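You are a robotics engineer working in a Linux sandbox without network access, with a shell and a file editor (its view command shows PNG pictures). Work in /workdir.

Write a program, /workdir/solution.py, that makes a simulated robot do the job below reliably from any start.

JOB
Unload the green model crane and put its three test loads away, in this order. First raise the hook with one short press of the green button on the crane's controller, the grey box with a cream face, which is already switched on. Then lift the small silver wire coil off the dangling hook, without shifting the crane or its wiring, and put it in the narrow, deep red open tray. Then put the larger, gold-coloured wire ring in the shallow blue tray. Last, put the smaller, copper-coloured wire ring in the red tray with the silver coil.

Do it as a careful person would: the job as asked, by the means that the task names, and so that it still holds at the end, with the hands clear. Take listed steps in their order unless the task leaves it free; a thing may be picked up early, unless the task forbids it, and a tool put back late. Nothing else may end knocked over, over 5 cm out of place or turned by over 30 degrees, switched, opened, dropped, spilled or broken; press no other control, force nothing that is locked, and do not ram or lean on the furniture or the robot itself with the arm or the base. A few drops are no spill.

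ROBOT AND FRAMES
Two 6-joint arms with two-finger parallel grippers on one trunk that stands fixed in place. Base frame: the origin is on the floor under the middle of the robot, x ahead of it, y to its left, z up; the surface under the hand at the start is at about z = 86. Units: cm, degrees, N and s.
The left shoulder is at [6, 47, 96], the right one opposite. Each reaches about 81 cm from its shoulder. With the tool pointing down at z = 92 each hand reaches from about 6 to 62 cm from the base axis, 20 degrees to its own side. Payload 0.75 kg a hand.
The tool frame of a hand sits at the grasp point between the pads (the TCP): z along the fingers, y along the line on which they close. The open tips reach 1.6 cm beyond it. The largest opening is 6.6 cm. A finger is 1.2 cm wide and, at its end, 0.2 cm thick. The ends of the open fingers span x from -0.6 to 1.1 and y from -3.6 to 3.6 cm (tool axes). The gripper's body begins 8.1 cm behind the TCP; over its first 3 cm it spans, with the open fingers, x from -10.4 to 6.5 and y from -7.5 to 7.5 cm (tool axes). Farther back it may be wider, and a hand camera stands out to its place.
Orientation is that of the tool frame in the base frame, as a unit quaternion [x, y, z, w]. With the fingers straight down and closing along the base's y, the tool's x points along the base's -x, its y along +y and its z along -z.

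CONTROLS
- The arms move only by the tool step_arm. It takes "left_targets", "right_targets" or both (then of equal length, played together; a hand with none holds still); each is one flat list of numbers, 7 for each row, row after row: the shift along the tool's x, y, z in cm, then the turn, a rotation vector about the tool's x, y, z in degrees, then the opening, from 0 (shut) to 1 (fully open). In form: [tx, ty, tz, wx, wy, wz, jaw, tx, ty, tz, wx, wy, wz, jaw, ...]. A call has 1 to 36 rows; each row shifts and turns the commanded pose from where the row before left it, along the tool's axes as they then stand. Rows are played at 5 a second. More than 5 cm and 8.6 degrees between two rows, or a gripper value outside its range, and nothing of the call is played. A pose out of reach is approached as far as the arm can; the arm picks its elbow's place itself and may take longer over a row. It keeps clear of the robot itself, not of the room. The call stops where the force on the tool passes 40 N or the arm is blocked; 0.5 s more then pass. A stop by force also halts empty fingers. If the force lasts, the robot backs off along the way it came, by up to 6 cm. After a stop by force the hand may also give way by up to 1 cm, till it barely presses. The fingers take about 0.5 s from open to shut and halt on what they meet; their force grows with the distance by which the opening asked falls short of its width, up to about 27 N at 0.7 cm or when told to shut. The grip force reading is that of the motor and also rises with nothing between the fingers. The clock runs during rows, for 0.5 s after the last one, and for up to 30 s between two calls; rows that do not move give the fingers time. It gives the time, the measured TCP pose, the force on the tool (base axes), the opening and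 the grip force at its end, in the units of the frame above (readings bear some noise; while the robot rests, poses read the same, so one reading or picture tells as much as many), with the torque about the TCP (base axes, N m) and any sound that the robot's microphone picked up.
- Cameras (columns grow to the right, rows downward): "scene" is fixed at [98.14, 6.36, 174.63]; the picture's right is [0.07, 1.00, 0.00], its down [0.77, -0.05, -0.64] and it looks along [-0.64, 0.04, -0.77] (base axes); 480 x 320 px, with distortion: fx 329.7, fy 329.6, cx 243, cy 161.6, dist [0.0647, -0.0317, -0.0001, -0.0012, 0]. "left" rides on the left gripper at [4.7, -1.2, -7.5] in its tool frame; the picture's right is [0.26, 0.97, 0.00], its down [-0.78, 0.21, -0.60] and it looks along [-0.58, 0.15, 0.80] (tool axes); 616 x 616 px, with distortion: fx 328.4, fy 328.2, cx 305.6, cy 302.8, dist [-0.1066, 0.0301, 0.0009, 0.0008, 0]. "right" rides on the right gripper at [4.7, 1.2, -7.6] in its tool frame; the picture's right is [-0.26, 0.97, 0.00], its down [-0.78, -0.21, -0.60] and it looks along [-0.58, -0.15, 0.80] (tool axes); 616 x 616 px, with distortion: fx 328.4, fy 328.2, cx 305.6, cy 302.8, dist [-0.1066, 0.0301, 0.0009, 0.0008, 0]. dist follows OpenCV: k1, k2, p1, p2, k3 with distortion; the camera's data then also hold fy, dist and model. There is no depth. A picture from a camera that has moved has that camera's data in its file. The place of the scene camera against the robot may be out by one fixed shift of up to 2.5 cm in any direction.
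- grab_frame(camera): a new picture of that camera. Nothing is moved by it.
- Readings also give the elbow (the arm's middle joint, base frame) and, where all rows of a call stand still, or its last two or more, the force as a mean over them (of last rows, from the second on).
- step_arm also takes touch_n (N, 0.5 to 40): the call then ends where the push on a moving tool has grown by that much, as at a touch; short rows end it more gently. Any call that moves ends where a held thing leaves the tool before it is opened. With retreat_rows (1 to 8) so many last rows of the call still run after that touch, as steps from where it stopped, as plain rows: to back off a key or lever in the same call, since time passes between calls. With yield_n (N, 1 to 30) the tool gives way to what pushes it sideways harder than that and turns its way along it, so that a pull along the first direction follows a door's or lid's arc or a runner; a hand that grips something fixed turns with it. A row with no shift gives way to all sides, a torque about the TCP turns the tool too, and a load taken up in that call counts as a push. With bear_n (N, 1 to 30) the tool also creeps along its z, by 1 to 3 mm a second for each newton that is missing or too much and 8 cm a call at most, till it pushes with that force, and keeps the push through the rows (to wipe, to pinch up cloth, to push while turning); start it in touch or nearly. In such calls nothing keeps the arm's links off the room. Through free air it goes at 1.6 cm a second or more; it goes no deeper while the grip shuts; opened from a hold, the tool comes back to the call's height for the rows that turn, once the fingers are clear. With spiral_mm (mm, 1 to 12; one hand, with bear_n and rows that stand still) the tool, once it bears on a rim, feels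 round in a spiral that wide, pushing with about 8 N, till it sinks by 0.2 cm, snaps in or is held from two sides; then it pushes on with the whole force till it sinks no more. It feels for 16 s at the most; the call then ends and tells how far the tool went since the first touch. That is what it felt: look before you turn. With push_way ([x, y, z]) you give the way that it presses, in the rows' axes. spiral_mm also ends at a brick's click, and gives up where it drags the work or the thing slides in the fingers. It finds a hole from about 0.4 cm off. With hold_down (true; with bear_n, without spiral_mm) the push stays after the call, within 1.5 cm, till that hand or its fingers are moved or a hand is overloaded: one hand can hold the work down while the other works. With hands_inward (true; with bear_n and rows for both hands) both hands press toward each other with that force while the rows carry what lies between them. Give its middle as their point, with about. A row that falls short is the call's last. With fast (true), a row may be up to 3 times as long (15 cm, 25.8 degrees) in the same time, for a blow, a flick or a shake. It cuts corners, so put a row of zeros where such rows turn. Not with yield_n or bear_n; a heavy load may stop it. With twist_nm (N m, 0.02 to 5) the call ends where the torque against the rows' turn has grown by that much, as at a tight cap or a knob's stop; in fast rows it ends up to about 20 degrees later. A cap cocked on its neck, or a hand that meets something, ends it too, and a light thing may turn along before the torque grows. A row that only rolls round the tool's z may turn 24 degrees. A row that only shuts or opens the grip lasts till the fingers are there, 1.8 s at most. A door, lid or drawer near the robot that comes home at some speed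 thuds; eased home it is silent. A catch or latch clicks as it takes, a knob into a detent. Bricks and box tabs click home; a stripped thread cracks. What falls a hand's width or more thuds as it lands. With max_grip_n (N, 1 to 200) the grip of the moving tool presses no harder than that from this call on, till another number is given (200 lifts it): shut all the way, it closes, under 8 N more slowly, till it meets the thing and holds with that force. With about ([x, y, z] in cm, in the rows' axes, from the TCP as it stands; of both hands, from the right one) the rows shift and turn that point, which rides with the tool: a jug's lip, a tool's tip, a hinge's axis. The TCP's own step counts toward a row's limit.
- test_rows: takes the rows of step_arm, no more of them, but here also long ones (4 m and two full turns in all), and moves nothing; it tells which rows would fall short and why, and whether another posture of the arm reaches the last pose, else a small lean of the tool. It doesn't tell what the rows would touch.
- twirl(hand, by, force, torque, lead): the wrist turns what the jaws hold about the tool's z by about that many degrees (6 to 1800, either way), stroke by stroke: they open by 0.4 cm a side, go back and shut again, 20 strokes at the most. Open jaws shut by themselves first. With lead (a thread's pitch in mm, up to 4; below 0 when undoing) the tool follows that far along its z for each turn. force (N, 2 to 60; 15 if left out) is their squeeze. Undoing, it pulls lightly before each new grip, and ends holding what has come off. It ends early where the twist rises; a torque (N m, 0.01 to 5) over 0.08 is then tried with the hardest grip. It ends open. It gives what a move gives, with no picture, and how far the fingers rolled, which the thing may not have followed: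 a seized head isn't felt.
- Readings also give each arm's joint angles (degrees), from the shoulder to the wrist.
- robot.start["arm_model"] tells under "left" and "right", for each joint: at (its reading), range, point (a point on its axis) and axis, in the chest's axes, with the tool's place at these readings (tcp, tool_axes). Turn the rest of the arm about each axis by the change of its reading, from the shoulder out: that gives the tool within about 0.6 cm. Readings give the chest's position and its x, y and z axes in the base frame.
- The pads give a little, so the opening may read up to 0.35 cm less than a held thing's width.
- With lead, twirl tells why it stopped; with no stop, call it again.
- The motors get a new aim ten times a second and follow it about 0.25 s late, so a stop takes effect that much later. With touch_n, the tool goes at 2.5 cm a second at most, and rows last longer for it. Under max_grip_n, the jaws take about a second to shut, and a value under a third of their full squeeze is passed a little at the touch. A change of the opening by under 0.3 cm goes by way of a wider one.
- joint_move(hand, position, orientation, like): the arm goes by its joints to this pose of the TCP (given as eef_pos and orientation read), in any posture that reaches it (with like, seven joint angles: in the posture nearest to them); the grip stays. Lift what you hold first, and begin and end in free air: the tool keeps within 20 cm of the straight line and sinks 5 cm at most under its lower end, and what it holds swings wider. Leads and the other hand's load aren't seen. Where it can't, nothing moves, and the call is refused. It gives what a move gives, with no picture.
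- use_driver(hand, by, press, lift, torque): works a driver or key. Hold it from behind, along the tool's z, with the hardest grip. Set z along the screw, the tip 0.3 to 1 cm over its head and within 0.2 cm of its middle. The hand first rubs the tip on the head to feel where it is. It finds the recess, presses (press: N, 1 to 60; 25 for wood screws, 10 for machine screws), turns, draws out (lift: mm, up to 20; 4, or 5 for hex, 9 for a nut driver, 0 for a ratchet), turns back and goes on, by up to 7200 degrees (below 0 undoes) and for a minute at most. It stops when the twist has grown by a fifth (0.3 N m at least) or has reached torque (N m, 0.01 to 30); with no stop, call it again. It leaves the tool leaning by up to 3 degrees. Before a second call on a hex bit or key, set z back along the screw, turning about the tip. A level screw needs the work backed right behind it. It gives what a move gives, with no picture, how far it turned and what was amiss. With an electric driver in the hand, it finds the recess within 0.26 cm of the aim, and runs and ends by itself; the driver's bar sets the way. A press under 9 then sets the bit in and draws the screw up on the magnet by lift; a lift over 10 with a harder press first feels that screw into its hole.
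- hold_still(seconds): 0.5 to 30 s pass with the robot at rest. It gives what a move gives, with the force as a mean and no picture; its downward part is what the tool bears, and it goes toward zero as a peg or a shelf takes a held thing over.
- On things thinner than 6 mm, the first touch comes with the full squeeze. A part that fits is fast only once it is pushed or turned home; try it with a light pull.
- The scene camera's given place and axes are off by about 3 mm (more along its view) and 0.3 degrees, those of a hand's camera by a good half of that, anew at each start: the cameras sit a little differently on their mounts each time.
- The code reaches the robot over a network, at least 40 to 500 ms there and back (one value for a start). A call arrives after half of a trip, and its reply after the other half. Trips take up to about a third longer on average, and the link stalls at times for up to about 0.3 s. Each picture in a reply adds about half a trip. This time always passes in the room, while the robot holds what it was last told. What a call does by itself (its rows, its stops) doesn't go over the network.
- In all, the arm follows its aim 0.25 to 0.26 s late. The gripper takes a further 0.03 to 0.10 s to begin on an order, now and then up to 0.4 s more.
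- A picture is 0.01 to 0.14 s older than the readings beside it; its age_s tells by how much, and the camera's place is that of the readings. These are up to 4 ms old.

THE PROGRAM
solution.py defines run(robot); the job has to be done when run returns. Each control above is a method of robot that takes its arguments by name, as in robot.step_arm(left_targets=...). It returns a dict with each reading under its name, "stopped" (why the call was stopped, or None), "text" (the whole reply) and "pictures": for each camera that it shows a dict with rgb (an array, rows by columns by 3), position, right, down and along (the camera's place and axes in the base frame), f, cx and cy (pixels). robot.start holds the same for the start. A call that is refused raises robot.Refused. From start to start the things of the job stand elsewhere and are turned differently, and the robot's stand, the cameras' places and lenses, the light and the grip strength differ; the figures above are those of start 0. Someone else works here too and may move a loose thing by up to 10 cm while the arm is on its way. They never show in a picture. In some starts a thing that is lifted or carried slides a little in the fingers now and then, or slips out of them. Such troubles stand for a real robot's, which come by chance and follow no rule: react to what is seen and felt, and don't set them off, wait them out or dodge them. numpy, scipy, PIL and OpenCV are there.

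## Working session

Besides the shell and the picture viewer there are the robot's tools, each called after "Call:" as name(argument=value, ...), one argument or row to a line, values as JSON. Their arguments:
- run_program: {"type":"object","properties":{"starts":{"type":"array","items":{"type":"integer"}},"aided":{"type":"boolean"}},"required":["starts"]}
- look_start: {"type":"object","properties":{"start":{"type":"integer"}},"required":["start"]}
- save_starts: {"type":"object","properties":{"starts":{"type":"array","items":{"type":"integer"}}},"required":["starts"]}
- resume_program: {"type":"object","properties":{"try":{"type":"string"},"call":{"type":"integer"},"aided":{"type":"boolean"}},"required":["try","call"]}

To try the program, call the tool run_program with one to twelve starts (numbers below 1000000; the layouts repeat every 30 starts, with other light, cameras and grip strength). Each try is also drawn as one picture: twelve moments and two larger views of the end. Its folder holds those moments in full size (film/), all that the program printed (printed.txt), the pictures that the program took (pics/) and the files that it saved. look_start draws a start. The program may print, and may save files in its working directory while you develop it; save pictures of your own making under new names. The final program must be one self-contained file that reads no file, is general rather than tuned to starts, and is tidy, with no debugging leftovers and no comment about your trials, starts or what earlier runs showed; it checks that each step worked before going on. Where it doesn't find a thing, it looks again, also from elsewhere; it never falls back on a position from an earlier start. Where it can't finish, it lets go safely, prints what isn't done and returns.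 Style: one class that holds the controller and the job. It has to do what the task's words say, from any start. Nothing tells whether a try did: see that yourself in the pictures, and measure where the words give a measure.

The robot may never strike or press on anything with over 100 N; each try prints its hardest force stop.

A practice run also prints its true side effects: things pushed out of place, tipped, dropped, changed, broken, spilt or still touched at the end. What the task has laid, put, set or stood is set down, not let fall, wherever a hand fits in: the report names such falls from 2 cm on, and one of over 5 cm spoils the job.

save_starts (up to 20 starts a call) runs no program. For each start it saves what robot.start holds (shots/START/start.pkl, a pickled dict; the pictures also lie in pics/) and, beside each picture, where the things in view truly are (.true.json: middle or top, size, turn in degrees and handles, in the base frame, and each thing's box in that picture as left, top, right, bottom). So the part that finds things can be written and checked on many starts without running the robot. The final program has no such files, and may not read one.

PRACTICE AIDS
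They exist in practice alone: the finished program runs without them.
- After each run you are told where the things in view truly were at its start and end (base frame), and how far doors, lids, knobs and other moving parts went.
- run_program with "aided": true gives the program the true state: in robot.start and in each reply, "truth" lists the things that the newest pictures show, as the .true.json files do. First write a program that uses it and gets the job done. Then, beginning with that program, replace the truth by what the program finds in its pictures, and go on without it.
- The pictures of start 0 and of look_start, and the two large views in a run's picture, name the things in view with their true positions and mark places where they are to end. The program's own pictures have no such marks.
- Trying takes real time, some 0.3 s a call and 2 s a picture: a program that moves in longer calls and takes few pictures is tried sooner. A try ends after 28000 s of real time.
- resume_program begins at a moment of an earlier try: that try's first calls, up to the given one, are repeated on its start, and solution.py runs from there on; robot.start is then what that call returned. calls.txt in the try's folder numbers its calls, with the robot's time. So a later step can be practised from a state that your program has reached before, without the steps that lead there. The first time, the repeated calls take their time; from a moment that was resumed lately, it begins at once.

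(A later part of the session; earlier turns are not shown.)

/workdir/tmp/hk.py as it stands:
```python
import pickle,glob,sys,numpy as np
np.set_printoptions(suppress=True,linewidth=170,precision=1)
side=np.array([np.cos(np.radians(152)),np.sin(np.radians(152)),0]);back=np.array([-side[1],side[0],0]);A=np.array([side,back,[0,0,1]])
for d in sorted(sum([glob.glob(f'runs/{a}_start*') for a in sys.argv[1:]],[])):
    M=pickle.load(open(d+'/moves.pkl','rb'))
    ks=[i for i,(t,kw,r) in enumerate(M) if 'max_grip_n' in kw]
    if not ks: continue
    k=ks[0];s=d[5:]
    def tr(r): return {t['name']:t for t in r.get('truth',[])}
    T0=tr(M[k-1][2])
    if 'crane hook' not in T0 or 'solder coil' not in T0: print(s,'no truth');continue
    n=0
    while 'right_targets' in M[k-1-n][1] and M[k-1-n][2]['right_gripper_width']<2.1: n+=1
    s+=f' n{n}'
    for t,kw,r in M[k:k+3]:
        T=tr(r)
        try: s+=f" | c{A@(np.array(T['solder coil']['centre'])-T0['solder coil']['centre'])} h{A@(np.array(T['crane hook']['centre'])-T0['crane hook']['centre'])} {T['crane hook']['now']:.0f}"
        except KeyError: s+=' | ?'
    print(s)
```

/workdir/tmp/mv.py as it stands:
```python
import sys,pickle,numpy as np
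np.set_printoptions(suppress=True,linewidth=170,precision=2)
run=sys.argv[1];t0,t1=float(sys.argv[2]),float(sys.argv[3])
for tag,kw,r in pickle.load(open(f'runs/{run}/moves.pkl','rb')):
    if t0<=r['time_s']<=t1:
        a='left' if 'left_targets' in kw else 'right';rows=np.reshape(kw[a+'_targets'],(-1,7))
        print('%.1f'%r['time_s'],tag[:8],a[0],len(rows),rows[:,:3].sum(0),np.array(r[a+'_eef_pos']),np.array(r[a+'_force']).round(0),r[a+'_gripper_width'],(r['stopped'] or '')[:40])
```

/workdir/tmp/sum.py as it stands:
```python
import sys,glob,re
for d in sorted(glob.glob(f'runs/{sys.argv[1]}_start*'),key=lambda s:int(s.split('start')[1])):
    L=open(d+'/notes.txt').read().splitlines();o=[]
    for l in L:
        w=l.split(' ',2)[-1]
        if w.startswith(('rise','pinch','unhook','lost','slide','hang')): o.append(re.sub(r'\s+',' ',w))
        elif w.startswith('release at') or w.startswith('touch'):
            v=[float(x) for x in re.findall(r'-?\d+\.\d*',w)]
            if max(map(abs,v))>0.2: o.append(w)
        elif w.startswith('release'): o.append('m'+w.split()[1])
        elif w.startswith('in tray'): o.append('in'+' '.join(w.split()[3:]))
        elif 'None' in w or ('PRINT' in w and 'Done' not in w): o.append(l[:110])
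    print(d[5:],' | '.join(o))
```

Call:
run_program(
  starts=[62,78,65,46,80,81,82,83,85,86],
  aided=true,
)

```text
start 62: the program ran to its end; ended at 229 s after 113 calls; force stops 0; side effects: none; picture: runs/015_start62/film.png
truly, at the start (base frame, cm): hook up button middle [54.2, 5.0, 90.3], slid to -0.0 (shut 0.0, open 0.3); solder coil middle [62.3, -15.5, 91.7], turned -118.0 degrees; small red tray middle [33.5, -7.6, 87.0], turned 10.0 degrees; brass wire coil middle [42.7, -32.0, 86.2], turned -90.0 degrees; blue load tray middle [42.5, -12.6, 86.4], turned 114.0 degrees; copper wire coil middle [47.7, -22.0, 86.2], turned -90.0 degrees; crane controller plug middle [55.3, 59.0, 90.3], turned -90.0 degrees; blue shop towel middle [37.3, 51.3, 86.1]; crane controller cord middle [51.7, 40.1, 87.0]; soldering iron rest middle [67.1, 44.0, 88.3], turned -90.0 degrees; solder reel middle [73.0, 56.0, 87.4], turned -90.0 degrees; soldering iron middle [67.7, 44.0, 89.7], turned 180.0 degrees; crane hook middle [62.3, -15.5, 93.7], turned to -0.0 degrees (shut -100.0, open 100.0); connector box middle [60.2, -15.9, 88.0], turned -85.0 degrees; control cable middle [56.7, -7.7, 86.3]; hook down button middle [54.2, 2.0, 90.3], slid to -0.0 (shut 0.0, open 0.3)
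truly, at the end (base frame, cm): hook up button middle [54.2, 5.0, 90.3], slid to -0.0 (shut 0.0, open 0.3); solder coil middle [33.7, -7.7, 86.6], turned -112.0 degrees; small red tray middle [33.5, -7.6, 87.0], turned 10.0 degrees; brass wire coil middle [42.4, -12.5, 86.6], turned -104.0 degrees; blue load tray middle [42.5, -12.6, 86.4], turned 114.0 degrees; copper wire coil middle [33.4, -7.4, 86.9], turned -119.0 degrees; blue shop towel middle [37.3, 51.3, 86.1]; crane controller cord middle [51.7, 40.1, 87.0]; hoist line middle [62.3, -15.4, 97.6], slid to -1.29 (shut -4.4, open 6.9); crane hook middle [62.3, -15.4, 95.0], turned to 1.1 degrees (shut -100.0, open 100.0); connector box middle [60.2, -15.9, 88.0], turned -85.0 degrees; control cable middle [56.7, -7.7, 86.3]; crane controller plug middle [55.3, 59.0, 90.3], turned -90.0 degrees; steel rule middle [62.3, -26.7, 86.0], turned -77.0 degrees; red wire middle [62.5, -13.1, 87.9]; swing left button middle [54.2, 12.4, 90.3], slid to -0.0 (shut 0.0, open 0.3)
truly, parts that move: hook up button slides from 0 (shut) to 3 (open) mm: -0 at the start, -0 to -0 on the way, -0 at the end; crane hook turns from -100 (shut) to 100 (open) degrees: -0 at the start, -0.2 to 1.1 on the way, 1.1 at the end; hook down button slides from 0 (shut) to 3 (open) mm: -0 at the start, -0 to -0 on the way, -0 at the end; swing left button slides from 0 (shut) to 3 (open) mm: -0 at the start, -0 to -0 on the way, -0 at the end; swing right button slides from 0 (shut) to 3 (open) mm: -0 at the start, -0 to -0 on the way, -0 at the end; crane power switch turns from -12 (shut) to 12 (open) degrees: 12 at the start, 12 to 12 on the way, 12 at the end; soldering station switch turns from -12 (shut) to 12 (open) degrees: -12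 at the start, -12 to -12 on the way, -12 at the end; crane boom turns from 0 (shut) to 360 (open) degrees: -0 at the start, -0 to -0 on the way, -0 at the end

start 78: the program ran to its end; ended at 267 s after 115 calls; force stops 0; side effects: none; picture: runs/015_start78/film.png
truly, at the start (base frame, cm): hook up button middle [49.2, 10.0, 90.3], slid to -0.0 (shut 0.0, open 0.3); solder coil middle [57.3, -10.5, 91.7], turned -118.0 degrees; small red tray middle [45.4, -12.5, 87.0], turned 39.0 degrees; brass wire coil middle [37.7, -27.0, 86.2], turned -90.0 degrees; blue load tray middle [37.0, -18.5, 86.4], turned -15.0 degrees; crane controller plug middle [50.3, 64.0, 90.3], turned -90.0 degrees; blue shop towel middle [32.3, 56.3, 86.1]; crane controller cord middle [46.7, 45.1, 87.0]; crane boom middle [62.0, -15.4, 95.2], turned to -0.0 degrees (shut 0.0, open 360.0); steel rule middle [57.3, -21.7, 86.0], turned -77.0 degrees; soldering iron rest middle [62.1, 49.0, 88.3], turned -90.0 degrees; connector box middle [55.2, -10.9, 88.0], turned -85.0 degrees; soldering iron middle [62.6, 49.0, 89.7], turned 180.0 degrees; solder reel middle [68.0, 61.0, 87.4], turned -90.0 degrees; model crane middle [61.4, -17.0, 89.8], turned -90.0 degrees; slewing gear middle [61.2, -15.0, 88.1], turned to -0.0 degrees (shut 0.0, open 360.0)
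truly, at the end (base frame, cm): hook up button middle [49.2, 10.0, 90.3], slid to -0.0 (shut 0.0, open 0.3); solder coil middle [45.6, -12.8, 86.6], turned 171.0 degrees; small red tray middle [45.4, -12.5, 87.0], turned 39.0 degrees; brass wire coil middle [36.8, -18.5, 86.6], turned -73.0 degrees; blue load tray middle [37.0, -18.5, 86.4], turned -15.0 degrees; crane controller cord middle [46.7, 45.1, 87.0]; hoist line middle [57.3, -10.4, 98.6], slid to -0.88 (shut -3.0, open 4.6); hoist line middle [57.3, -10.4, 97.6], slid to -1.32 (shut -4.4, open 6.9); crane hook middle [57.3, -10.4, 95.0], turned to 1.5 degrees (shut -100.0, open 100.0); connector box middle [55.2, -10.9, 88.0], turned -85.0 degrees; steel rule middle [57.3, -21.7, 86.0], turned -77.0 degrees; swing left button middle [49.2, 17.4, 90.3], slid to -0.0 (shut 0.0, open 0.3); crane boom middle [62.0, -15.4, 95.2], turned to 0.0 degrees (shut 0.0, open 360.0); practice circuit board middle [56.8, 32.0, 86.5], turned -90.0 degrees; control cable middle [51.7, -2.7, 86.3]; swing right button middle [49.2, 14.4, 90.3], slid to -0.0 (shut 0.0, open 0.3)
truly, parts that move: hook up button slides from 0 (shut) to 3 (open) mm: -0 at the start, -0 to -0 on the way, -0 at the end; crane boom turns from 0 (shut) to 360 (open) degrees: -0 at the start, -0 to -0 on the way, 0 at the end; slewing gear turns from 0 (shut) to 360 (open) degrees: -0 at the start, -0 to -0 on the way, 0 at the end; swing left button slides from 0 (shut) to 3 (open) mm: -0 at the start, -0 to -0 on the way, -0 at the end; swing right button slides from 0 (shut) to 3 (open) mm: -0 at the start, -0 to -0 on the way, -0 at the end; crane power switch turns from -12 (shut) to 12 (open) degrees: 12 at the start, 12 to 12 on the way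, 12 at the end; hoist line slides from -15 (shut) to 24 (open) mm: 0 at the start, -4.4 to 0 on the way, -4.4 at the end; hoist line slides from -44 (shut) to 69 (open) mm: 0 at the start, -13.2 to 0 on the way, -13.2 at the end

start 65: the program ran to its end; ended at 265 s after 129 calls; force stops 0; side effects: none; picture: runs/015_start65/film.png
truly, at the start (base frame, cm): hook up button middle [54.2, 15.0, 90.3], slid to -0.0 (shut 0.0, open 0.3); solder coil middle [62.3, -5.5, 91.7], turned -118.0 degrees; small red tray middle [40.5, -3.0, 87.0], turned 152.0 degrees; brass wire coil middle [42.7, -22.0, 86.2], turned -90.0 degrees; blue load tray middle [31.5, -5.8, 86.4], turned 18.0 degrees; copper wire coil middle [47.7, -12.0, 86.2], turned -90.0 degrees; blue shop towel middle [37.3, 61.3, 86.1]; crane controller plug middle [55.3, 69.0, 90.3], turned -90.0 degrees; crane controller cord middle [51.7, 50.1, 87.0]; hoist line middle [62.3, -5.5, 96.3], slid to 0.0 (shut -4.4, open 6.9); soldering iron rest middle [67.1, 54.0, 88.3], turned -90.0 degrees; crane hook middle [62.3, -5.5, 93.7], turned to -0.0 degrees (shut -100.0, open 100.0); soldering iron middle [67.6, 54.0, 89.7], turned 180.0 degrees; solder reel middle [73.0, 66.0, 87.4], turned -90.0 degrees; connector box middle [60.2, -5.9, 88.0], turned -85.0 degrees; steel rule middle [62.3, -16.7, 86.0], turned -77.0 degrees
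truly, at the end (base frame, cm): hook up button middle [54.2, 15.0, 90.3], slid to -0.0 (shut 0.0, open 0.3); solder coil middle [40.7, -3.1, 86.6], turned -140.0 degrees; small red tray middle [40.5, -3.0, 87.0], turned 152.0 degrees; brass wire coil middle [31.2, -6.2, 86.6], turned -41.0 degrees; blue load tray middle [31.5, -5.8, 86.4], turned 18.0 degrees; copper wire coil middle [40.4, -3.3, 86.9], turned 11.0 degrees; crane controller cord middle [51.7, 50.1, 87.0]; blue shop towel middle [37.3, 61.3, 86.1]; swing left button middle [54.2, 22.4, 90.3], slid to -0.0 (shut 0.0, open 0.3); swing right button middle [54.2, 19.4, 90.3], slid to -0.0 (shut 0.0, open 0.3); crane power switch middle [57.9, 22.1, 90.3], turned to 12.0 degrees (shut -12.0, open 12.0); steel rule middle [62.3, -16.7, 86.0], turned -77.0 degrees; practice circuit board middle [61.8, 37.0, 86.5], turned -90.0 degrees; hoist line middle [62.3, -5.4, 97.6], slid to -1.26 (shut -4.4, open 6.9); crane controller middle [55.8, 17.2, 88.0], turned -90.0 degrees; crane hook middle [62.2, -5.4, 95.0], turned to 3.5 degrees (shut -100.0, open 100.0)
truly, parts that move: hook up button slides from 0 (shut) to 3 (open) mm: -0 at the start, -0 to -0 on the way, -0 at the end; hoist line slides from -44 (shut) to 69 (open) mm: 0 at the start, -17.5 to 0 on the way, -12.6 at the end; crane hook turns from -100 (shut) to 100 (open) degrees: -0 at the start, -13.6 to 25.9 on the way, 3.5 at the end; swing left button slides from 0 (shut) to 3 (open) mm: -0 at the start, -0 to -0 on the way, -0 at the end; swing right button slides from 0 (shut) to 3 (open) mm: -0 at the start, -0 to -0 on the way, -0 at the end; crane power switch turns from -12 (shut) to 12 (open) degrees: 12 at the start, 12 to 12 on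 the way, 12 at the end; hook down button slides from 0 (shut) to 3 (open) mm: -0 at the start, -0 to -0 on the way, -0 at the end; crane boom turns from 0 (shut) to 360 (open) degrees: -0 at the start, -0 to -0 on the way, 0 at the end

start 46: the program ran to its end; ended at 280 s after 122 calls; force stops 0; side effects: none; picture: runs/015_start46/film.png
truly, at the start (base frame, cm): hook up button middle [49.2, 20.0, 90.3], slid to -0.0 (shut 0.0, open 0.3); solder coil middle [57.3, -0.5, 91.7], turned -118.0 degrees; small red tray middle [41.2, 0.8, 87.0], turned 129.0 degrees; brass wire coil middle [37.7, -17.0, 86.2], turned -90.0 degrees; blue load tray middle [30.2, 3.2, 86.4], turned -31.0 degrees; copper wire coil middle [42.7, -7.0, 86.2], turned -90.0 degrees; blue shop towel middle [32.3, 66.3, 86.1]; crane controller plug middle [50.3, 74.0, 90.3], turned -90.0 degrees; crane controller cord middle [46.7, 55.1, 87.0]; hoist line middle [57.3, -0.5, 96.3], slid to 0.0 (shut -4.4, open 6.9); crane hook middle [57.3, -0.5, 93.7], turned to -0.0 degrees (shut -100.0, open 100.0); connector box middle [55.2, -0.9, 88.0], turned -85.0 degrees; soldering iron rest middle [62.1, 59.0, 88.3], turned -90.0 degrees; control cable middle [51.7, 7.3, 86.3]; crane boom middle [62.0, -5.4, 95.2], turned to -0.0 degrees (shut 0.0, open 360.0); soldering iron middle [62.6, 59.0, 89.7], turned 180.0 degrees
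truly, at the end (base frame, cm): hook up button middle [49.2, 20.0, 90.3], slid to -0.0 (shut 0.0, open 0.3); solder coil middle [41.0, 0.8, 86.6], turned -109.0 degrees; small red tray middle [41.2, 0.8, 87.0], turned 129.0 degrees; blue load tray middle [30.2, 3.2, 86.4], turned -32.0 degrees; copper wire coil middle [41.7, 1.5, 86.8], turned 156.0 degrees; swing left button middle [49.2, 27.4, 90.3], slid to -0.0 (shut 0.0, open 0.3); swing right button middle [49.2, 24.4, 90.3], slid to -0.0 (shut 0.0, open 0.3); crane power switch middle [52.9, 27.1, 90.3], turned to 12.0 degrees (shut -12.0, open 12.0); crane controller cord middle [46.7, 55.1, 87.0]; crane controller middle [50.8, 22.2, 88.0], turned -90.0 degrees; hook down button middle [49.2, 17.0, 90.3], slid to -0.0 (shut 0.0, open 0.3); practice circuit board middle [56.8, 42.0, 86.5], turned -90.0 degrees; cell tester middle [51.5, -44.5, 87.1], turned -90.0 degrees; speed dial middle [52.7, 17.5, 90.7], turned to -0.0 degrees (shut -60.0, open 60.0); steel rule middle [57.3, -11.7, 86.0], turned -77.0 degrees; blue shop towel middle [32.3, 66.3, 86.1]
truly, parts that move: hook up button slides from 0 (shut) to 3 (open) mm: -0 at the start, -0 to -0 on the way, -0 at the end; hoist line slides from -44 (shut) to 69 (open) mm: 0 at the start, -13.4 to 0 on the way, -13.4 at the end; crane hook turns from -100 (shut) to 100 (open) degrees: -0 at the start, -1.1 to 5.9 on the way, 5.9 at the end; crane boom turns from 0 (shut) to 360 (open) degrees: -0 at the start, -0 to -0 on the way, 0 at the end; swing left button slides from 0 (shut) to 3 (open) mm: -0 at the start, -0 to -0 on the way, -0 at the end; swing right button slides from 0 (shut) to 3 (open) mm: -0 at the start, -0 to -0 on the way, -0 at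 the end; crane power switch turns from -12 (shut) to 12 (open) degrees: 12 at the start, 12 to 12 on the way, 12 at the end; hook down button slides from 0 (shut) to 3 (open) mm: -0 at the start, -0 to -0 on the way, -0 at the end

start 80: the program ran to its end; ended at 243 s after 125 calls; force stops 0; side effects: none; picture: runs/015_start80/film.png
truly, at the start (base frame, cm): hook up button middle [49.2, 15.0, 90.3], slid to -0.0 (shut 0.0, open 0.3); solder coil middle [57.3, -5.5, 91.7], turned -118.0 degrees; small red tray middle [32.9, 8.4, 87.0], turned -3.0 degrees; brass wire coil middle [37.7, -22.0, 86.2], turned -90.0 degrees; blue load tray middle [27.9, -12.0, 86.4], turned 139.0 degrees; copper wire coil middle [42.7, -12.0, 86.2], turned -90.0 degrees; crane controller plug middle [50.3, 69.0, 90.3], turned -90.0 degrees; blue shop towel middle [32.3, 61.3, 86.1]; hoist line middle [57.3, -5.5, 96.3], slid to 0.0 (shut -4.4, open 6.9); crane hook middle [57.3, -5.5, 93.7], turned to -0.0 degrees (shut -100.0, open 100.0); crane controller cord middle [46.7, 50.1, 87.0]; connector box middle [55.2, -5.9, 88.0], turned -85.0 degrees; crane boom middle [62.0, -10.4, 95.2], turned to -0.0 degrees (shut 0.0, open 360.0); steel rule middle [57.3, -16.7, 86.0], turned -77.0 degrees; control cable middle [51.7, 2.3, 86.3]; model crane middle [61.4, -12.0, 89.8], turned -90.0 degrees
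truly, at the end (base frame, cm): hook up button middle [49.2, 15.0, 90.3], slid to -0.0 (shut 0.0, open 0.3); solder coil middle [33.1, 8.2, 86.6], turned -124.0 degrees; small red tray middle [32.9, 8.3, 87.0], turned -3.0 degrees; brass wire coil middle [27.7, -11.8, 86.6], turned -82.0 degrees; blue load tray middle [27.9, -12.0, 86.4], turned 139.0 degrees; crane controller cord middle [46.7, 50.1, 87.0]; swing left button middle [49.2, 22.4, 90.3], slid to -0.0 (shut 0.0, open 0.3); blue shop towel middle [32.3, 61.3, 86.1]; swing right button middle [49.2, 19.4, 90.3], slid to -0.0 (shut 0.0, open 0.3); hoist line middle [57.3, -5.5, 99.6], slid to -0.44 (shut -1.5, open 2.4); hoist line middle [57.3, -5.5, 98.6], slid to -0.88 (shut -3.0, open 4.6); hoist line middle [57.3, -5.5, 97.6], slid to -1.32 (shut -4.4, open 6.9); steel rule middle [57.3, -16.7, 86.0], turned -77.0 degrees; crane power switch middle [52.9, 22.1, 90.3], turned to 12.0 degrees (shut -12.0, open 12.0); crane hook middle [57.3, -5.5, 95.0], turned to 1.0 degrees (shut -100.0, open 100.0); practice circuit board middle [56.8, 37.0, 86.5], turned -90.0 degrees
truly, parts that move: hook up button slides from 0 (shut) to 3 (open) mm: -0 at the start, -0 to -0 on the way, -0 at the end; hoist line slides from -44 (shut) to 69 (open) mm: 0 at the start, -13.2 to 0 on the way, -13.2 at the end; crane hook turns from -100 (shut) to 100 (open) degrees: -0 at the start, -0.7 to 1 on the way, 1 at the end; crane boom turns from 0 (shut) to 360 (open) degrees: -0 at the start, -0 to -0 on the way, 0 at the end; swing left button slides from 0 (shut) to 3 (open) mm: -0 at the start, -0 to -0 on the way, -0 at the end; swing right button slides from 0 (shut) to 3 (open) mm: -0 at the start, -0 to -0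 on the way, -0 at the end; crane power switch turns from -12 (shut) to 12 (open) degrees: 12 at the start, 12 to 12 on the way, 12 at the end; hook down button slides from 0 (shut) to 3 (open) mm: -0 at the start, -0 to -0 on the way, -0 at the end

start 81: the program ran to its end; ended at 305 s after 123 calls; force stops 0; side effects: none; picture: runs/015_start81/film.png
truly, at the start (base frame, cm): hook up button middle [54.2, 15.0, 90.3], slid to -0.0 (shut 0.0, open 0.3); solder coil middle [62.3, -5.5, 91.7], turned -118.0 degrees; small red tray middle [48.3, -4.8, 87.0], turned 127.0 degrees; brass wire coil middle [42.7, -22.0, 86.2], turned -90.0 degrees; blue load tray middle [32.7, -5.4, 86.4], turned 15.0 degrees; copper wire coil middle [47.7, -12.0, 86.2], turned -90.0 degrees; blue shop towel middle [37.3, 61.3, 86.1]; crane controller plug middle [55.3, 69.0, 90.3], turned -90.0 degrees; crane controller cord middle [51.7, 50.1, 87.0]; hoist line middle [62.3, -5.5, 96.3], slid to 0.0 (shut -4.4, open 6.9); crane hook middle [62.3, -5.5, 93.7], turned to -0.0 degrees (shut -100.0, open 100.0); connector box middle [60.2, -5.9, 88.0], turned -85.0 degrees; steel rule middle [62.3, -16.7, 86.0], turned -77.0 degrees; control cable middle [56.7, 2.3, 86.3]; crane boom middle [67.0, -10.4, 95.2], turned to -0.0 degrees (shut 0.0, open 360.0); driver board middle [62.2, -3.1, 87.0], turned -90.0 degrees
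truly, at the end (base frame, cm): hook up button middle [54.2, 15.0, 90.3], slid to -0.0 (shut 0.0, open 0.3); solder coil middle [48.2, -4.7, 86.6], turned -108.0 degrees; small red tray middle [48.3, -4.8, 87.0], turned 127.0 degrees; brass wire coil middle [32.4, -5.5, 86.6], turned -49.0 degrees; blue load tray middle [32.5, -5.3, 86.4], turned 15.0 degrees; crane controller cord middle [51.7, 50.1, 87.0]; blue shop towel middle [37.3, 61.3, 86.1]; swing left button middle [54.2, 22.4, 90.3], slid to -0.0 (shut 0.0, open 0.3); swing right button middle [54.2, 19.4, 90.3], slid to -0.0 (shut 0.0, open 0.3); crane power switch middle [57.9, 22.1, 90.3], turned to 12.0 degrees (shut -12.0, open 12.0); steel rule middle [62.3, -16.7, 86.0], turned -77.0 degrees; practice circuit board middle [61.8, 37.0, 86.5], turned -90.0 degrees; hoist line middle [62.3, -5.4, 97.4], slid to -1.13 (shut -4.4, open 6.9); crane controller middle [55.8, 17.2, 88.0], turned -90.0 degrees; crane hook middle [62.3, -5.5, 94.9], turned to -0.3 degrees (shut -100.0, open 100.0); connector box middle [60.2, -5.9, 88.0], turned -85.0 degrees
truly, parts that move: hook up button slides from 0 (shut) to 3 (open) mm: -0 at the start, -0 to -0 on the way, -0 at the end; hoist line slides from -44 (shut) to 69 (open) mm: 0 at the start, -13.4 to 0 on the way, -11.3 at the end; crane hook turns from -100 (shut) to 100 (open) degrees: -0 at the start, -0.3 to 26.3 on the way, -0.3 at the end; crane boom turns from 0 (shut) to 360 (open) degrees: -0 at the start, -0 to -0 on the way, 0 at the end; swing left button slides from 0 (shut) to 3 (open) mm: -0 at the start, -0 to -0 on the way, -0 at the end; swing right button slides from 0 (shut) to 3 (open) mm: -0 at the start, -0 to -0 on the way, -0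 at the end; crane power switch turns from -12 (shut) to 12 (open) degrees: 12 at the start, 12 to 12 on the way, 12 at the end; hook down button slides from 0 (shut) to 3 (open) mm: -0 at the start, -0 to -0 on the way, -0 at the end

start 82: the program ran to its end; ended at 234 s after 116 calls; force stops 0; side effects: none; picture: runs/015_start82/film.png
truly, at the start (base frame, cm): hook up button middle [54.2, 15.0, 90.3], slid to -0.0 (shut 0.0, open 0.3); solder coil middle [62.3, -5.5, 91.7], turned -118.0 degrees; small red tray middle [32.4, -1.5, 87.0], turned 159.0 degrees; brass wire coil middle [42.7, -22.0, 86.2], turned -90.0 degrees; blue load tray middle [31.4, -19.3, 86.4], turned -77.0 degrees; copper wire coil middle [47.7, -12.0, 86.2], turned -90.0 degrees; blue shop towel middle [37.3, 61.3, 86.1]; crane controller plug middle [55.3, 69.0, 90.3], turned -90.0 degrees; crane controller cord middle [51.7, 50.1, 87.0]; crane hook middle [62.3, -5.5, 93.7], turned to -0.0 degrees (shut -100.0, open 100.0); soldering iron rest middle [67.1, 54.0, 88.3], turned -90.0 degrees; connector box middle [60.2, -5.9, 88.0], turned -85.0 degrees; soldering iron middle [67.6, 54.0, 89.7], turned 180.0 degrees; crane boom middle [67.0, -10.4, 95.2], turned to -0.0 degrees (shut 0.0, open 360.0); solder reel middle [73.0, 66.0, 87.4], turned -90.0 degrees; steel rule middle [62.3, -16.7, 86.0], turned -77.0 degrees
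truly, at the end (base frame, cm): hook up button middle [54.2, 15.0, 90.3], slid to -0.0 (shut 0.0, open 0.3); solder coil middle [32.3, -1.9, 86.6], turned -149.0 degrees; small red tray middle [32.4, -1.5, 87.0], turned 159.0 degrees; brass wire coil middle [31.3, -19.2, 86.6], turned -113.0 degrees; blue load tray middle [31.4, -19.3, 86.4], turned -77.0 degrees; copper wire coil middle [32.7, -1.8, 86.8], turned 20.0 degrees; crane controller cord middle [51.7, 50.1, 87.0]; blue shop towel middle [37.3, 61.3, 86.1]; swing left button middle [54.2, 22.4, 90.3], slid to -0.0 (shut 0.0, open 0.3); swing right button middle [54.2, 19.4, 90.3], slid to -0.0 (shut 0.0, open 0.3); crane power switch middle [57.9, 22.1, 90.3], turned to 12.0 degrees (shut -12.0, open 12.0); practice circuit board middle [61.8, 37.0, 86.5], turned -90.0 degrees; crane controller middle [55.8, 17.2, 88.0], turned -90.0 degrees; steel rule middle [62.3, -16.7, 86.0], turned -77.0 degrees; hoist line middle [62.3, -5.5, 97.5], slid to -1.24 (shut -4.4, open 6.9); crane hook middle [62.3, -5.5, 95.0], turned to -5.4 degrees (shut -100.0, open 100.0)
truly, parts that move: hook up button slides from 0 (shut) to 3 (open) mm: -0 at the start, -0 to -0 on the way, -0 at the end; crane hook turns from -100 (shut) to 100 (open) degrees: -0 at the start, -5.4 to 0.8 on the way, -5.4 at the end; crane boom turns from 0 (shut) to 360 (open) degrees: -0 at the start, -0 to -0 on the way, 0 at the end; swing left button slides from 0 (shut) to 3 (open) mm: -0 at the start, -0 to -0 on the way, -0 at the end; swing right button slides from 0 (shut) to 3 (open) mm: -0 at the start, -0 to -0 on the way, -0 at the end; crane power switch turns from -12 (shut) to 12 (open) degrees: 12 at the start, 12 to 12 on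 the way, 12 at the end; hook down button slides from 0 (shut) to 3 (open) mm: -0 at the start, -0 to -0 on the way, -0 at the end; speed dial turns from -60 (shut) to 60 (open) degrees: -0 at the start, -0 to -0 on the way, -0 at the end

start 83: the program ran to its end; ended at 230 s after 110 calls; force stops 0; side effects: none; picture: runs/015_start83/film.png
truly, at the start (base frame, cm): hook up button middle [49.2, 15.0, 90.3], slid to -0.0 (shut 0.0, open 0.3); solder coil middle [57.3, -5.5, 91.7], turned -118.0 degrees; small red tray middle [32.0, -2.9, 87.0], turned -1.0 degrees; brass wire coil middle [37.7, -22.0, 86.2], turned -90.0 degrees; blue load tray middle [44.2, -6.4, 86.4], turned -31.0 degrees; copper wire coil middle [42.7, -12.0, 86.2], turned -90.0 degrees; crane controller plug middle [50.3, 69.0, 90.3], turned -90.0 degrees; blue shop towel middle [32.3, 61.3, 86.1]; crane controller cord middle [46.7, 50.1, 87.0]; hoist line middle [57.3, -5.5, 96.3], slid to 0.0 (shut -4.4, open 6.9); crane hook middle [57.3, -5.5, 93.7], turned to -0.0 degrees (shut -100.0, open 100.0); connector box middle [55.2, -5.9, 88.0], turned -85.0 degrees; steel rule middle [57.3, -16.7, 86.0], turned -77.0 degrees; crane boom middle [62.0, -10.4, 95.2], turned to -0.0 degrees (shut 0.0, open 360.0); soldering iron rest middle [62.1, 54.0, 88.3], turned -90.0 degrees; model crane middle [61.4, -12.0, 89.8], turned -90.0 degrees
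truly, at the end (base frame, cm): hook up button middle [49.2, 15.0, 90.3], slid to -0.0 (shut 0.0, open 0.3); solder coil middle [32.2, -3.0, 86.6], turned -137.0 degrees; small red tray middle [32.0, -2.9, 87.0], turned -1.0 degrees; brass wire coil middle [43.9, -6.5, 86.6], turned -82.0 degrees; blue load tray middle [44.2, -6.4, 86.4], turned -31.0 degrees; copper wire coil middle [31.7, -2.8, 86.9], turned 174.0 degrees; crane controller cord middle [46.7, 50.1, 87.0]; swing left button middle [49.2, 22.4, 90.3], slid to -0.0 (shut 0.0, open 0.3); blue shop towel middle [32.3, 61.3, 86.1]; swing right button middle [49.2, 19.4, 90.3], slid to -0.0 (shut 0.0, open 0.3); crane power switch middle [52.9, 22.1, 90.3], turned to 12.0 degrees (shut -12.0, open 12.0); hoist line middle [57.4, -5.5, 98.6], slid to -0.88 (shut -3.0, open 4.6); steel rule middle [57.3, -16.7, 86.0], turned -77.0 degrees; hoist line middle [57.4, -5.5, 97.6], slid to -1.32 (shut -4.4, open 6.9); crane hook middle [57.3, -5.5, 95.0], turned to 2.6 degrees (shut -100.0, open 100.0); practice circuit board middle [56.8, 37.0, 86.5], turned -90.0 degrees
truly, parts that move: hook up button slides from 0 (shut) to 3 (open) mm: -0 at the start, -0 to -0 on the way, -0 at the end; hoist line slides from -44 (shut) to 69 (open) mm: 0 at the start, -13.2 to 0 on the way, -13.2 at the end; crane hook turns from -100 (shut) to 100 (open) degrees: -0 at the start, -1.5 to 2.6 on the way, 2.6 at the end; crane boom turns from 0 (shut) to 360 (open) degrees: -0 at the start, -0 to -0 on the way, -0 at the end; swing left button slides from 0 (shut) to 3 (open) mm: -0 at the start, -0 to -0 on the way, -0 at the end; swing right button slides from 0 (shut) to 3 (open) mm: -0 at the start, -0 to -0 on the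 way, -0 at the end; crane power switch turns from -12 (shut) to 12 (open) degrees: 12 at the start, 12 to 12 on the way, 12 at the end; hook down button slides from 0 (shut) to 3 (open) mm: -0 at the start, -0 to -0 on the way, -0 at the end
Looking again: stopped in row 13 (right hand): the held thing left the tool; the commanded pose is now the measured one

start 85: the program ran to its end; ended at 252 s after 122 calls; force stops 0; side effects: none; picture: runs/015_start85/film.png
truly, at the start (base frame, cm): hook up button middle [54.2, 15.0, 90.3], slid to -0.0 (shut 0.0, open 0.3); solder coil middle [62.3, -5.5, 91.7], turned -118.0 degrees; small red tray middle [36.6, 0.0, 87.0], turned -110.0 degrees; brass wire coil middle [42.7, -22.0, 86.2], turned -90.0 degrees; blue load tray middle [33.5, -22.2, 86.4], turned -33.0 degrees; copper wire coil middle [47.7, -12.0, 86.2], turned -90.0 degrees; blue shop towel middle [37.3, 61.3, 86.1]; crane controller plug middle [55.3, 69.0, 90.3], turned -90.0 degrees; crane controller cord middle [51.7, 50.1, 87.0]; steel rule middle [62.3, -16.7, 86.0], turned -77.0 degrees; connector box middle [60.2, -5.9, 88.0], turned -85.0 degrees; soldering iron rest middle [67.1, 54.0, 88.3], turned -90.0 degrees; crane boom middle [67.0, -10.4, 95.2], turned to -0.0 degrees (shut 0.0, open 360.0); big flat screwdriver middle [68.0, -29.8, 87.5], turned 63.0 degrees; cell tester middle [56.5, -49.5, 87.1], turned -90.0 degrees; soldering iron middle [67.6, 54.0, 89.7], turned 180.0 degrees
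truly, at the end (base frame, cm): hook up button middle [54.2, 15.0, 90.3], slid to -0.0 (shut 0.0, open 0.3); solder coil middle [36.4, 0.0, 86.6], turned -153.0 degrees; small red tray middle [36.6, -0.1, 87.0], turned -110.0 degrees; brass wire coil middle [33.1, -22.3, 86.6], turned -81.0 degrees; blue load tray middle [33.5, -22.2, 86.4], turned -33.0 degrees; copper wire coil middle [36.7, -0.1, 86.9], turned -66.0 degrees; crane controller cord middle [51.7, 50.1, 87.0]; blue shop towel middle [37.3, 61.3, 86.1]; swing left button middle [54.2, 22.4, 90.3], slid to -0.0 (shut 0.0, open 0.3); swing right button middle [54.2, 19.4, 90.3], slid to -0.0 (shut 0.0, open 0.3); crane power switch middle [57.9, 22.1, 90.3], turned to 12.0 degrees (shut -12.0, open 12.0); steel rule middle [62.3, -16.7, 86.0], turned -77.0 degrees; practice circuit board middle [61.8, 37.0, 86.5], turned -90.0 degrees; hoist line middle [62.4, -5.4, 97.5], slid to -1.17 (shut -4.4, open 6.9); crane controller middle [55.8, 17.2, 88.0], turned -90.0 degrees; crane hook middle [62.3, -5.4, 94.9], turned to 4.4 degrees (shut -100.0, open 100.0)
truly, parts that move: hook up button slides from 0 (shut) to 3 (open) mm: -0 at the start, -0 to -0 on the way, -0 at the end; crane boom turns from 0 (shut) to 360 (open) degrees: -0 at the start, -0 to -0 on the way, 0 at the end; swing left button slides from 0 (shut) to 3 (open) mm: -0 at the start, -0 to -0 on the way, -0 at the end; swing right button slides from 0 (shut) to 3 (open) mm: -0 at the start, -0 to -0 on the way, -0 at the end; crane power switch turns from -12 (shut) to 12 (open) degrees: 12 at the start, 12 to 12 on the way, 12 at the end; hook down button slides from 0 (shut) to 3 (open) mm: -0 at the start, -0 to -0 on the way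, -0 at the end; speed dial turns from -60 (shut) to 60 (open) degrees: -0 at the start, -0 to -0 on the way, 0 at the end; hoist line slides from -44 (shut) to 69 (open) mm: 0 at the start, -13.3 to 0 on the way, -11.7 at the end

start 86: the program ran to its end; ended at 266 s after 121 calls; force stops 0; side effects: none; picture: runs/015_start86/film.png
truly, at the start (base frame, cm): hook up button middle [54.2, 15.0, 90.3], slid to -0.0 (shut 0.0, open 0.3); solder coil middle [62.3, -5.5, 91.7], turned -118.0 degrees; small red tray middle [40.9, 1.7, 87.0], turned -137.0 degrees; brass wire coil middle [42.7, -22.0, 86.2], turned -90.0 degrees; blue load tray middle [32.1, -14.2, 86.4], turned 23.0 degrees; copper wire coil middle [47.7, -12.0, 86.2], turned -90.0 degrees; blue shop towel middle [37.3, 61.3, 86.1]; crane controller plug middle [55.3, 69.0, 90.3], turned -90.0 degrees; crane controller cord middle [51.7, 50.1, 87.0]; steel rule middle [62.3, -16.7, 86.0], turned -77.0 degrees; connector box middle [60.2, -5.9, 88.0], turned -85.0 degrees; crane boom middle [67.0, -10.4, 95.2], turned to -0.0 degrees (shut 0.0, open 360.0); model crane middle [66.4, -12.0, 89.8], turned -90.0 degrees; slewing gear middle [66.2, -10.1, 88.1], turned to -0.0 degrees (shut 0.0, open 360.0); control cable middle [56.7, 2.3, 86.3]; big flat screwdriver middle [68.0, -29.8, 87.5], turned 63.0 degrees
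truly, at the end (base frame, cm): hook up button middle [54.2, 15.0, 90.3], slid to -0.0 (shut 0.0, open 0.3); solder coil middle [41.3, 1.7, 86.6], turned -96.0 degrees; small red tray middle [40.9, 1.7, 87.0], turned -137.0 degrees; brass wire coil middle [32.0, -14.4, 86.6], turned -31.0 degrees; blue load tray middle [32.1, -14.2, 86.4], turned 23.0 degrees; copper wire coil middle [40.5, 1.6, 86.9], turned -99.0 degrees; crane controller cord middle [51.7, 50.1, 87.0]; swing left button middle [54.2, 22.4, 90.3], slid to -0.0 (shut 0.0, open 0.3); swing right button middle [54.2, 19.4, 90.3], slid to -0.0 (shut 0.0, open 0.3); crane power switch middle [57.9, 22.1, 90.3], turned to 12.0 degrees (shut -12.0, open 12.0); practice circuit board middle [61.8, 37.0, 86.5], turned -90.0 degrees; crane controller middle [55.8, 17.2, 88.0], turned -90.0 degrees; steel rule middle [62.3, -16.7, 86.0], turned -77.0 degrees; hoist line middle [62.3, -5.5, 97.6], slid to -1.33 (shut -4.4, open 6.9); crane hook middle [62.3, -5.5, 95.1], turned to 7.0 degrees (shut -100.0, open 100.0); connector box middle [60.2, -5.9, 88.0], turned -85.0 degrees
truly, parts that move: hook up button slides from 0 (shut) to 3 (open) mm: -0 at the start, -0 to -0 on the way, -0 at the end; crane boom turns from 0 (shut) to 360 (open) degrees: -0 at the start, -0 to -0 on the way, 0 at the end; slewing gear turns from 0 (shut) to 360 (open) degrees: -0 at the start, -0 to -0 on the way, 0 at the end; swing left button slides from 0 (shut) to 3 (open) mm: -0 at the start, -0 to -0 on the way, -0 at the end; swing right button slides from 0 (shut) to 3 (open) mm: -0 at the start, -0 to -0 on the way, -0 at the end; crane power switch turns from -12 (shut) to 12 (open) degrees: 12 at the start, 12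 to 12 on the way, 12 at the end; hook down button slides from 0 (shut) to 3 (open) mm: -0 at the start, -0 to -0 on the way, -0 at the end; speed dial turns from -60 (shut) to 60 (open) degrees: -0 at the start, -0 to -0 on the way, -0 at the end
```

```bash
cd /workdir; python tmp/sum.py 015; python tmp/hk.py 015; cat runs/015_start83/printed.txt; grep -n "" runs/015_start83/notes.txt | sed -n 1,40p | cut -c1-170
```

```text
015_start46 rise [ 0. -0. 1.3] | pinch [ 0.06 -0. 1.51] | unhook left [0. 0. 0.03] | m0.26 | in1.45 -1.6 | m0.81 | in2.19 -2.44 | m0.3 | in2.13 -1.67
015_start62 rise [ 0.01 -0.02 1.28] | pinch [-0.01 0. 1.43] | unhook left [ 0.02 0.06 -0.01] | m0.23 | in1.45 -1.59 | m0.83 | in2.21 -2.4 | m0.2 | in1.95 -1.58
015_start65 rise [ 0.01 -0.01 1.24] | pinch [ 0.47 -0. 1.68] | unhook left [-0.17 -0.48 -0.18] | unhook left [0.12 0.35 0.04] | m0.28 | in1.42 -1.47 | m0.85 | in2.08 -2.38 | m0.3 | in1.98 -1.54
015_start78 rise [ 0.01 -0.02 1.33] | pinch [-0.02 -0. 1.49] | unhook left [ 0.04 0.1 -0.01] | m0.24 | in1.37 -1.23 | m0.84 | in2.18 -2.46 | m0.21 | in1.83 -1.5
015_start80 rise [-0. 0. 1.3] | pinch [ 0.15 -0. 1.51] | unhook left [-0.04 -0.11 0.03] | m0.27 | in1.43 -1.29 | m0.85 | in2.04 -2.31 | m0.29 | in1.82 -1.46
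015_start81 rise [ 0.02 -0.03 1.13] | pinch [0.07 0. 1.56] | unhook left [-0.16 -0.49 -0.09] | unhook left [ 0.01 0.03 -0.02] | m0.25 | in1.4 -1.62 | m0.81 | in2.07 -2.46 | m0.27 | in1.88 -1.68
015_start82 rise [ 0. -0.01 1.23] | pinch [0.2 0. 1.54] | unhook left [-0.02 -0.06 0.04] | m0.28 | in1.51 -1.39 | m0.81 | in2.09 -2.38 | m0.28 | in2.01 -1.58
015_start83 rise [ 0. -0. 1.31] | pinch [0.01 0. 1.52] | unhook left [-0. -0. 0.12] | m0.25 | in1.9 -1.39 | m0.83 | in2.5 -2.4 | m0.28 | 214 32 PRINT Looking again: stopped in row 13 (right hand): the held thing left the tool; the commanded pose i | lost [32.35 -3.53 91.1 ] 0.01 | in2.21 -1.24
015_start85 rise [ 0.01 -0.02 1.15] | pinch [0.04 0. 1.54] | unhook left [-0.2 -0.6 -0.18] | unhook left [0.01 0.03 0.04] | m0.26 | in1.35 -1.15 | m0.82 | in2.07 -2.38 | m0.31 | in1.87 -1.4
015_start86 rise [ 0.01 -0.01 1.32] | pinch [0.04 0. 1.46] | unhook left [-0.01 -0.05 -0.06] | m0.21 | in1.2 -1.16 | m0.85 | in2.07 -2.46 | m0.29 | in1.77 -1.14
015_start46 n4 | c[ 0.  -0.1  0. ] h[ 0.  -0.1  0. ] -1 | c[ 1.5 -0.2  0.7] h[0. 0. 0.] 6 | c[1.6 1.  0.7] h[0. 0. 0.] 6
015_start62 n4 | c[-0.1 -0.   0. ] h[-0.1 -0.   0. ] -0 | c[ 1.4 -0.1  1. ] h[ 0.  -0.1  0. ] 1 | c[1.4 1.1 1. ] h[ 0.  -0.1  0. ] 1
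015_start65 n4 | c[ 0.1 -0.  -0.1] h[ 0.1 -0.  -0.1] 0 | c[1.6 0.  0.6] h[1.2 0.1 0.1] 26 | c[1.6 1.2 0.6] h[1.3 0.8 0.2] 21
015_start78 n5 | c[ 0.  -0.1  0. ] h[0. 0. 0.] 2 | c[1.4 0.1 1. ] h[ 0.  -0.1  0. ] 2 | c[1.5 1.2 1.1] h[ 0.  -0.1  0. ] 2
015_start80 n6 | c[ 0.1 -0.2  0.2] h[0. 0. 0.] -1 | c[ 1.6 -0.   1. ] h[0. 0. 0.] 1 | c[1.6 1.  1.3] h[0. 0. 0.] 1
015_start81 n4 | c[-0.1 -0.  -0.1] h[-0.1 -0.  -0.1] -0 | c[1.4 0.1 0.5] h[ 1.2 -0.1  0.2] 4 | c[1.5 1.2 0.6] h[1.1 0.7 0.2] 26
015_start82 n4 | c[-0.  -0.1  0. ] h[-0.1 -0.   0. ] -0 | c[ 1.3 -0.1  0.6] h[1.1 0.  0.3] 1 | c[1.5 0.9 0.7] h[0. 0. 0.] -5
015_start83 n4 | c[-0.1 -0.2  0.1] h[-0.1 -0.   0. ] -2 | c[ 1.3 -0.1  0.8] h[0. 0. 0.] 3 | c[1.4 1.1 0.8] h[0. 0. 0.] 3
015_start85 n5 | c[-0.2 -0.1  0. ] h[-0.1 -0.   0. ] -5 | c[ 1.3 -0.   0.5] h[ 1.  -0.   0.2] 7 | c[1.3 1.2 0.4] h[1.1 0.8 0.1] 13
015_start86 n5 | c[-0.1 -0.   0. ] h[-0.1 -0.   0. ] -0 | c[ 1.5 -0.   0.7] h[0.  0.  0.1] 7 | c[1.6 1.1 0.6] h[0.  0.  0.1] 7
Looking again: stopped in row 13 (right hand): the held thing left the tool; the commanded pose is now the measured one
1:65 15 hook [56.53 -6.13 93.79] 153.43 [np.float64(0.04226338390336981), np.float64(0.41874990058693357)]
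2:91 19 rise [ 0.   -0.    1.31]
3:91 19 PRINT Done: raise the hook
4:111 21 pinch [0.01 0.   1.52]
5:111 21 grip silver 0.29
6:117 21 grip silver 0.29
7:117 22 unhook left [-0.   -0.    0.12]
8:126 22 release 0.25 [31.45 -3.04 88.97] [ 18.15  10.44 -59.37]
9:131 22 grip silver 0.29
10:131 23 tray [31.52 -3.01 89.61] [31.6  -3.22 89.13]
11:137 23 grip silver 0.29
12:137 23 release at [-0.03  0.06  0.04]
13:148 25 located red [31.53 -3.13 88.99]
14:148 25 in tray silver 1.9 -1.39
15:148 25 PRINT Done: put the silver load in the red tray
16:154 26 located gold [ 37.36 -22.31 180.  ]
17:158 27 pick gold [ 37.36 -22.31 180.  ] [ 37.36 -22.31 180.  ] 4.0
18:164 27 touch [ 0.01 -0.03 -0.08]
19:168 27 grip gold 2.43
20:170 27 grip gold 2.45
21:170 27 release 0.83 [44.04 -6.53 88.15] [0. 0. 0.]
22:174 27 grip gold 2.45
23:174 28 tray [ 43.83  -6.77 148.37] [ 43.74  -6.68 148.37]
24:179 28 grip gold 2.45
25:179 28 release at [-0.11 -0.06  0.01]
26:188 30 located blue [ 43.71  -6.73 148.28]
27:188 30 in tray gold 2.5 -2.4
28:188 30 PRINT Done: put the gold load in the blue tray
29:193 31 located copper [ 42.48 -12.37 180.  ]
30:197 32 pick copper [ 42.48 -12.37 180.  ] [ 42.48 -12.37 180.  ] 3.6
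31:204 32 touch [-0.02 -0.03 -0.1 ]
32:207 32 grip copper 2.07
33:210 32 grip copper 2.05
34:210 32 release 0.28 [31.97 -3.15 88.9 ] [ -0.   0. -72.]
35:214 32 PRINT Looking again: stopped in row 13 (right hand): the held thing left the tool; the commanded pose is now the measured one
36:215 32 lost [32.35 -3.53 91.1 ] 0.01
37:222 33 located red [31.53 -3.15 88.87]
38:222 33 in tray copper 2.21 -1.24
39:222 33 PRINT Done: put the copper load in the red tray
```

```bash
cd /workdir; sed -e 's/M\[k:k+3\]/M[k:k+7]/' tmp/hk.py > tmp/hk7.py; python tmp/hk7.py 015 | grep "start65\|start81\|start85" | tr '|' '\n'; python tmp/hk.py 012 013 014 | cut -d'|' -f1,3,4
```

```text
015_start65 n4 
 c[ 0.1 -0.  -0.1] h[ 0.1 -0.  -0.1] 0 
 c[1.6 0.  0.6] h[1.2 0.1 0.1] 26 
 c[1.6 1.2 0.6] h[1.3 0.8 0.2] 21 
 c[ 0.1 -0.2  0. ] h[ 0.  -0.1  0. ] 1 
 c[ 1.5 -0.   1. ] h[ 1.2 -0.1  0.6] -14 
 c[1.4 1.2 1.2] h[0.1 0.  0. ] 4 
 c[1.3 4.9 1. ] h[ 0.1 -0.   0. ] 4
015_start81 n4 
 c[-0.1 -0.  -0.1] h[-0.1 -0.  -0.1] -0 
 c[1.4 0.1 0.5] h[ 1.2 -0.1  0.2] 4 
 c[1.5 1.2 0.6] h[1.1 0.7 0.2] 26 
 c[-0.2 -0.1  0.1] h[-0.1 -0.   0. ] 2 
 c[1.3 0.  1. ] h[0. 0. 0.] -0 
 c[1.4 1.3 0.8] h[0. 0. 0.] -0 
 c[1.1 4.9 1.1] h[0. 0. 0.] -0
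015_start85 n5 
 c[-0.2 -0.1  0. ] h[-0.1 -0.   0. ] -5 
 c[ 1.3 -0.   0.5] h[ 1.  -0.   0.2] 7 
 c[1.3 1.2 0.4] h[1.1 0.8 0.1] 13 
 c[-0.  -0.1  0.2] h[-0.1 -0.   0. ] 4 
 c[1.3 0.  1. ] h[ 0.  -0.1  0. ] 4 
 c[1.2 1.1 1. ] h[ 0.  -0.1  0. ] 4 
 c[1.2 5.  1.2] h[ 0.  -0.1  0. ] 4
012_start1 n4 | c[1.4 0.1 0.8] h[ 0.  -0.1  0. ] 0 | c[1.5 1.2 0.7] h[ 0.  -0.1  0. ] 0
012_start3 n4 | c[ 1.3 -0.1  0.7] h[-0.1 -0.   0. ] 4 | c[1.4 1.  0.7] h[-0.1 -0.   0. ] 4
012_start8 n6 | c[ 1.4 -0.1  1. ] h[ 0.  -0.1  0. ] 0 | c[1.5 1.2 0.7] h[ 0.  -0.1  0. ] 0
013_start34 n6 | c[ 1.2 -0.1  1. ] h[ 0.  -0.1  0. ] 4 | c[1.4 1.2 1.2] h[ 0.  -0.1  0. ] 4
013_start41 n5 | c[ 1.4 -0.1  0.9] h[-0.1 -0.   0. ] -8 | c[1.4 1.  0.8] h[-0.1 -0.   0. ] -8
013_start42 n4 | c[ 1.4 -0.1  1. ] h[-0.  -0.1  0. ] -1 | c[1.5 1.  1. ] h[-0.  -0.1  0. ] -1
013_start43 n4 | c[ 1.4 -0.1  1.2] h[-0.  -0.1  0. ] 1 | c[1.5 1.  1. ] h[-0.  -0.1  0. ] 1
013_start47 n9 | c[ 1.4 -0.1  1.3] h[-0.1 -0.   0. ] 1 | c[1.4 1.2 1.1] h[-0.1 -0.   0. ] 1
013_start54 n4 | c[ 1.3 -0.1  1.1] h[ 0.  -0.1  0. ] -0 | c[1.5 1.  1. ] h[ 0.  -0.1  0. ] -0
013_start59 n5 | c[ 1.4 -0.1  1. ] h[ 0.  -0.1  0. ] 1 | c[1.4 1.  0.9] h[ 0.  -0.1  0. ] 1
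014_start46 n5 | c[ 1.3 -0.2  1.1] h[-0.1 -0.   0. ] -1 | c[1.5 0.9 1. ] h[-0.1 -0.   0. ] -1
014_start60 n4 | c[ 1.4 -0.1  1.1] h[0. 0. 0.] -0 | c[1.5 1.  1.1] h[0. 0. 0.] -0
014_start65 n4 | c[ 1.5 -0.1  1.5] h[-0.1 -0.   0. ] 2 | c[1.5 1.2 1.3] h[-0.1 -0.   0. ] 2
014_start66 n11 | c[ 1.5 -0.1  1.2] h[ 1.7 -0.1  0.8] 4 | c[1.7 1.  1.1] h[ 0.4 -0.3  0.1] -6
014_start67 n7 | c[ 1.5 -0.   1. ] h[ 0.  -0.1  0. ] 4 | c[1.7 1.1 0.9] h[ 0.  -0.1  0. ] 4
014_start69 n8 | c[1.5 0.1 0.7] h[ 0.1 -0.   0. ] 5 | c[1.6 1.2 0.7] h[ 0.1 -0.   0. ] 5
014_start74 n5 | c[1.4 0.1 1. ] h[ 0.  -0.1  0. ] 0 | c[1.4 1.3 0.8] h[ 0.  -0.1  0. ] 0
014_start75 n4 | c[ 1.5 -0.2  1.1] h[ 0.  -0.1  0. ] 1 | c[1.5 0.9 1.1] h[ 0.  -0.1  0. ] 1
```

```bash
cd /workdir; grep -n "pinch\|unhook\|rise" runs/015_start65/notes.txt | cut -c1-100; python tmp/mv.py 015_start65 100 140; python tmp/mv.py 015_start81 118 150
```

```text
2:85 19 rise [ 0.01 -0.01  1.24]
4:103 21 pinch [ 0.47 -0.    1.68]
7:110 22 unhook left [-0.17 -0.48 -0.18]
9:121 23 unhook left [0.12 0.35 0.04]
100.2 PRINT r 9 [-0.04  0.    1.88] [61.82 -6.53 93.87] [-14.  -7.  -2.] 1.99 
103.0 PRINT r 6 [0. 0. 0.] [61.83 -6.44 94.26] [7. 3. 2.] 0.35 
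107.2 grip r 17 [-2.01  1.75 -1.43] [60.47 -5.82 94.9 ] [20. 10. -3.] 0.35 
109.7 grip r 9 [ 1.65 -0.14 -0.22] [59.89 -6.8  94.95] [11.  5. -1.] 0.3 
114.5 unhook r 17 [-0.19 -1.6   1.44] [61.9  -6.36 94.33] [13.  5.  1.] 0.3 
118.8 unhook r 18 [-1.91  1.65 -1.48] [60.65 -5.8  95.4 ] [24. 12. -2.] 0.3 
121.3 unhook r 9 [ 1.65 -0.14 -0.22] [60.12 -6.89 95.52] [ 9.  4. -0.] 0.3 
124.3 unhook r 8 [ 2.25  0.03 -2.94] [ 58.54 -10.17  95.41] [-5. -2. -4.] 0.3 
129.5 unhook l 22 [ 18.73  30.25 -19.87] [ 29.94  37.38 107.88] [-5.  1. -6.] 4.97 
135.8 release r 25 [13.69  8.91  0.27] [40.4  -3.41 92.16] [3. 4. 0.] 0.3 
138.3 tray r 6 [-0.41  0.    0.93] [40.83 -3.5  91.15] [ 2.  3. -2.] 0.3 
139.8 tray r 4 [ 0.02  0.03 -0.04] [40.8  -3.48 91.1 ] [10. 12.  1.] 0.3 
119.9 PRINT r 8 [-0.01  0.01  1.84] [62.34 -7.01 94.01] [12.  6.  2.] 2.01 
122.9 PRINT r 6 [0. 0. 0.] [62.29 -7.03 93.93] [14.  7.  0.] 0.29 
127.3 grip r 17 [-1.63  1.61 -1.25] [60.97 -6.44 94.52] [24. 12. -4.] 0.29 
130.1 grip r 9 [ 1.66 -0.1  -0.23] [60.36 -7.37 94.6 ] [13.  8. -0.] 0.29 
135.9 unhook r 17 [-0.15 -1.6   1.37] [62.42 -7.07 94.08] [-12.  -5.  -3.] 0.29 
140.7 unhook r 19 [-1.91  1.67 -1.43] [61.05 -6.48 94.99] [26. 13. -2.] 0.29 
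143.3 unhook r 8 [ 1.66 -0.11 -0.22] [60.47 -7.58 94.8 ] [14.  6. -1.] 0.29 
147.1 unhook r 8 [ 2.14  0.07 -3.06] [ 58.94 -10.83  95.15] [10.  4. -1.] 0.29 
```

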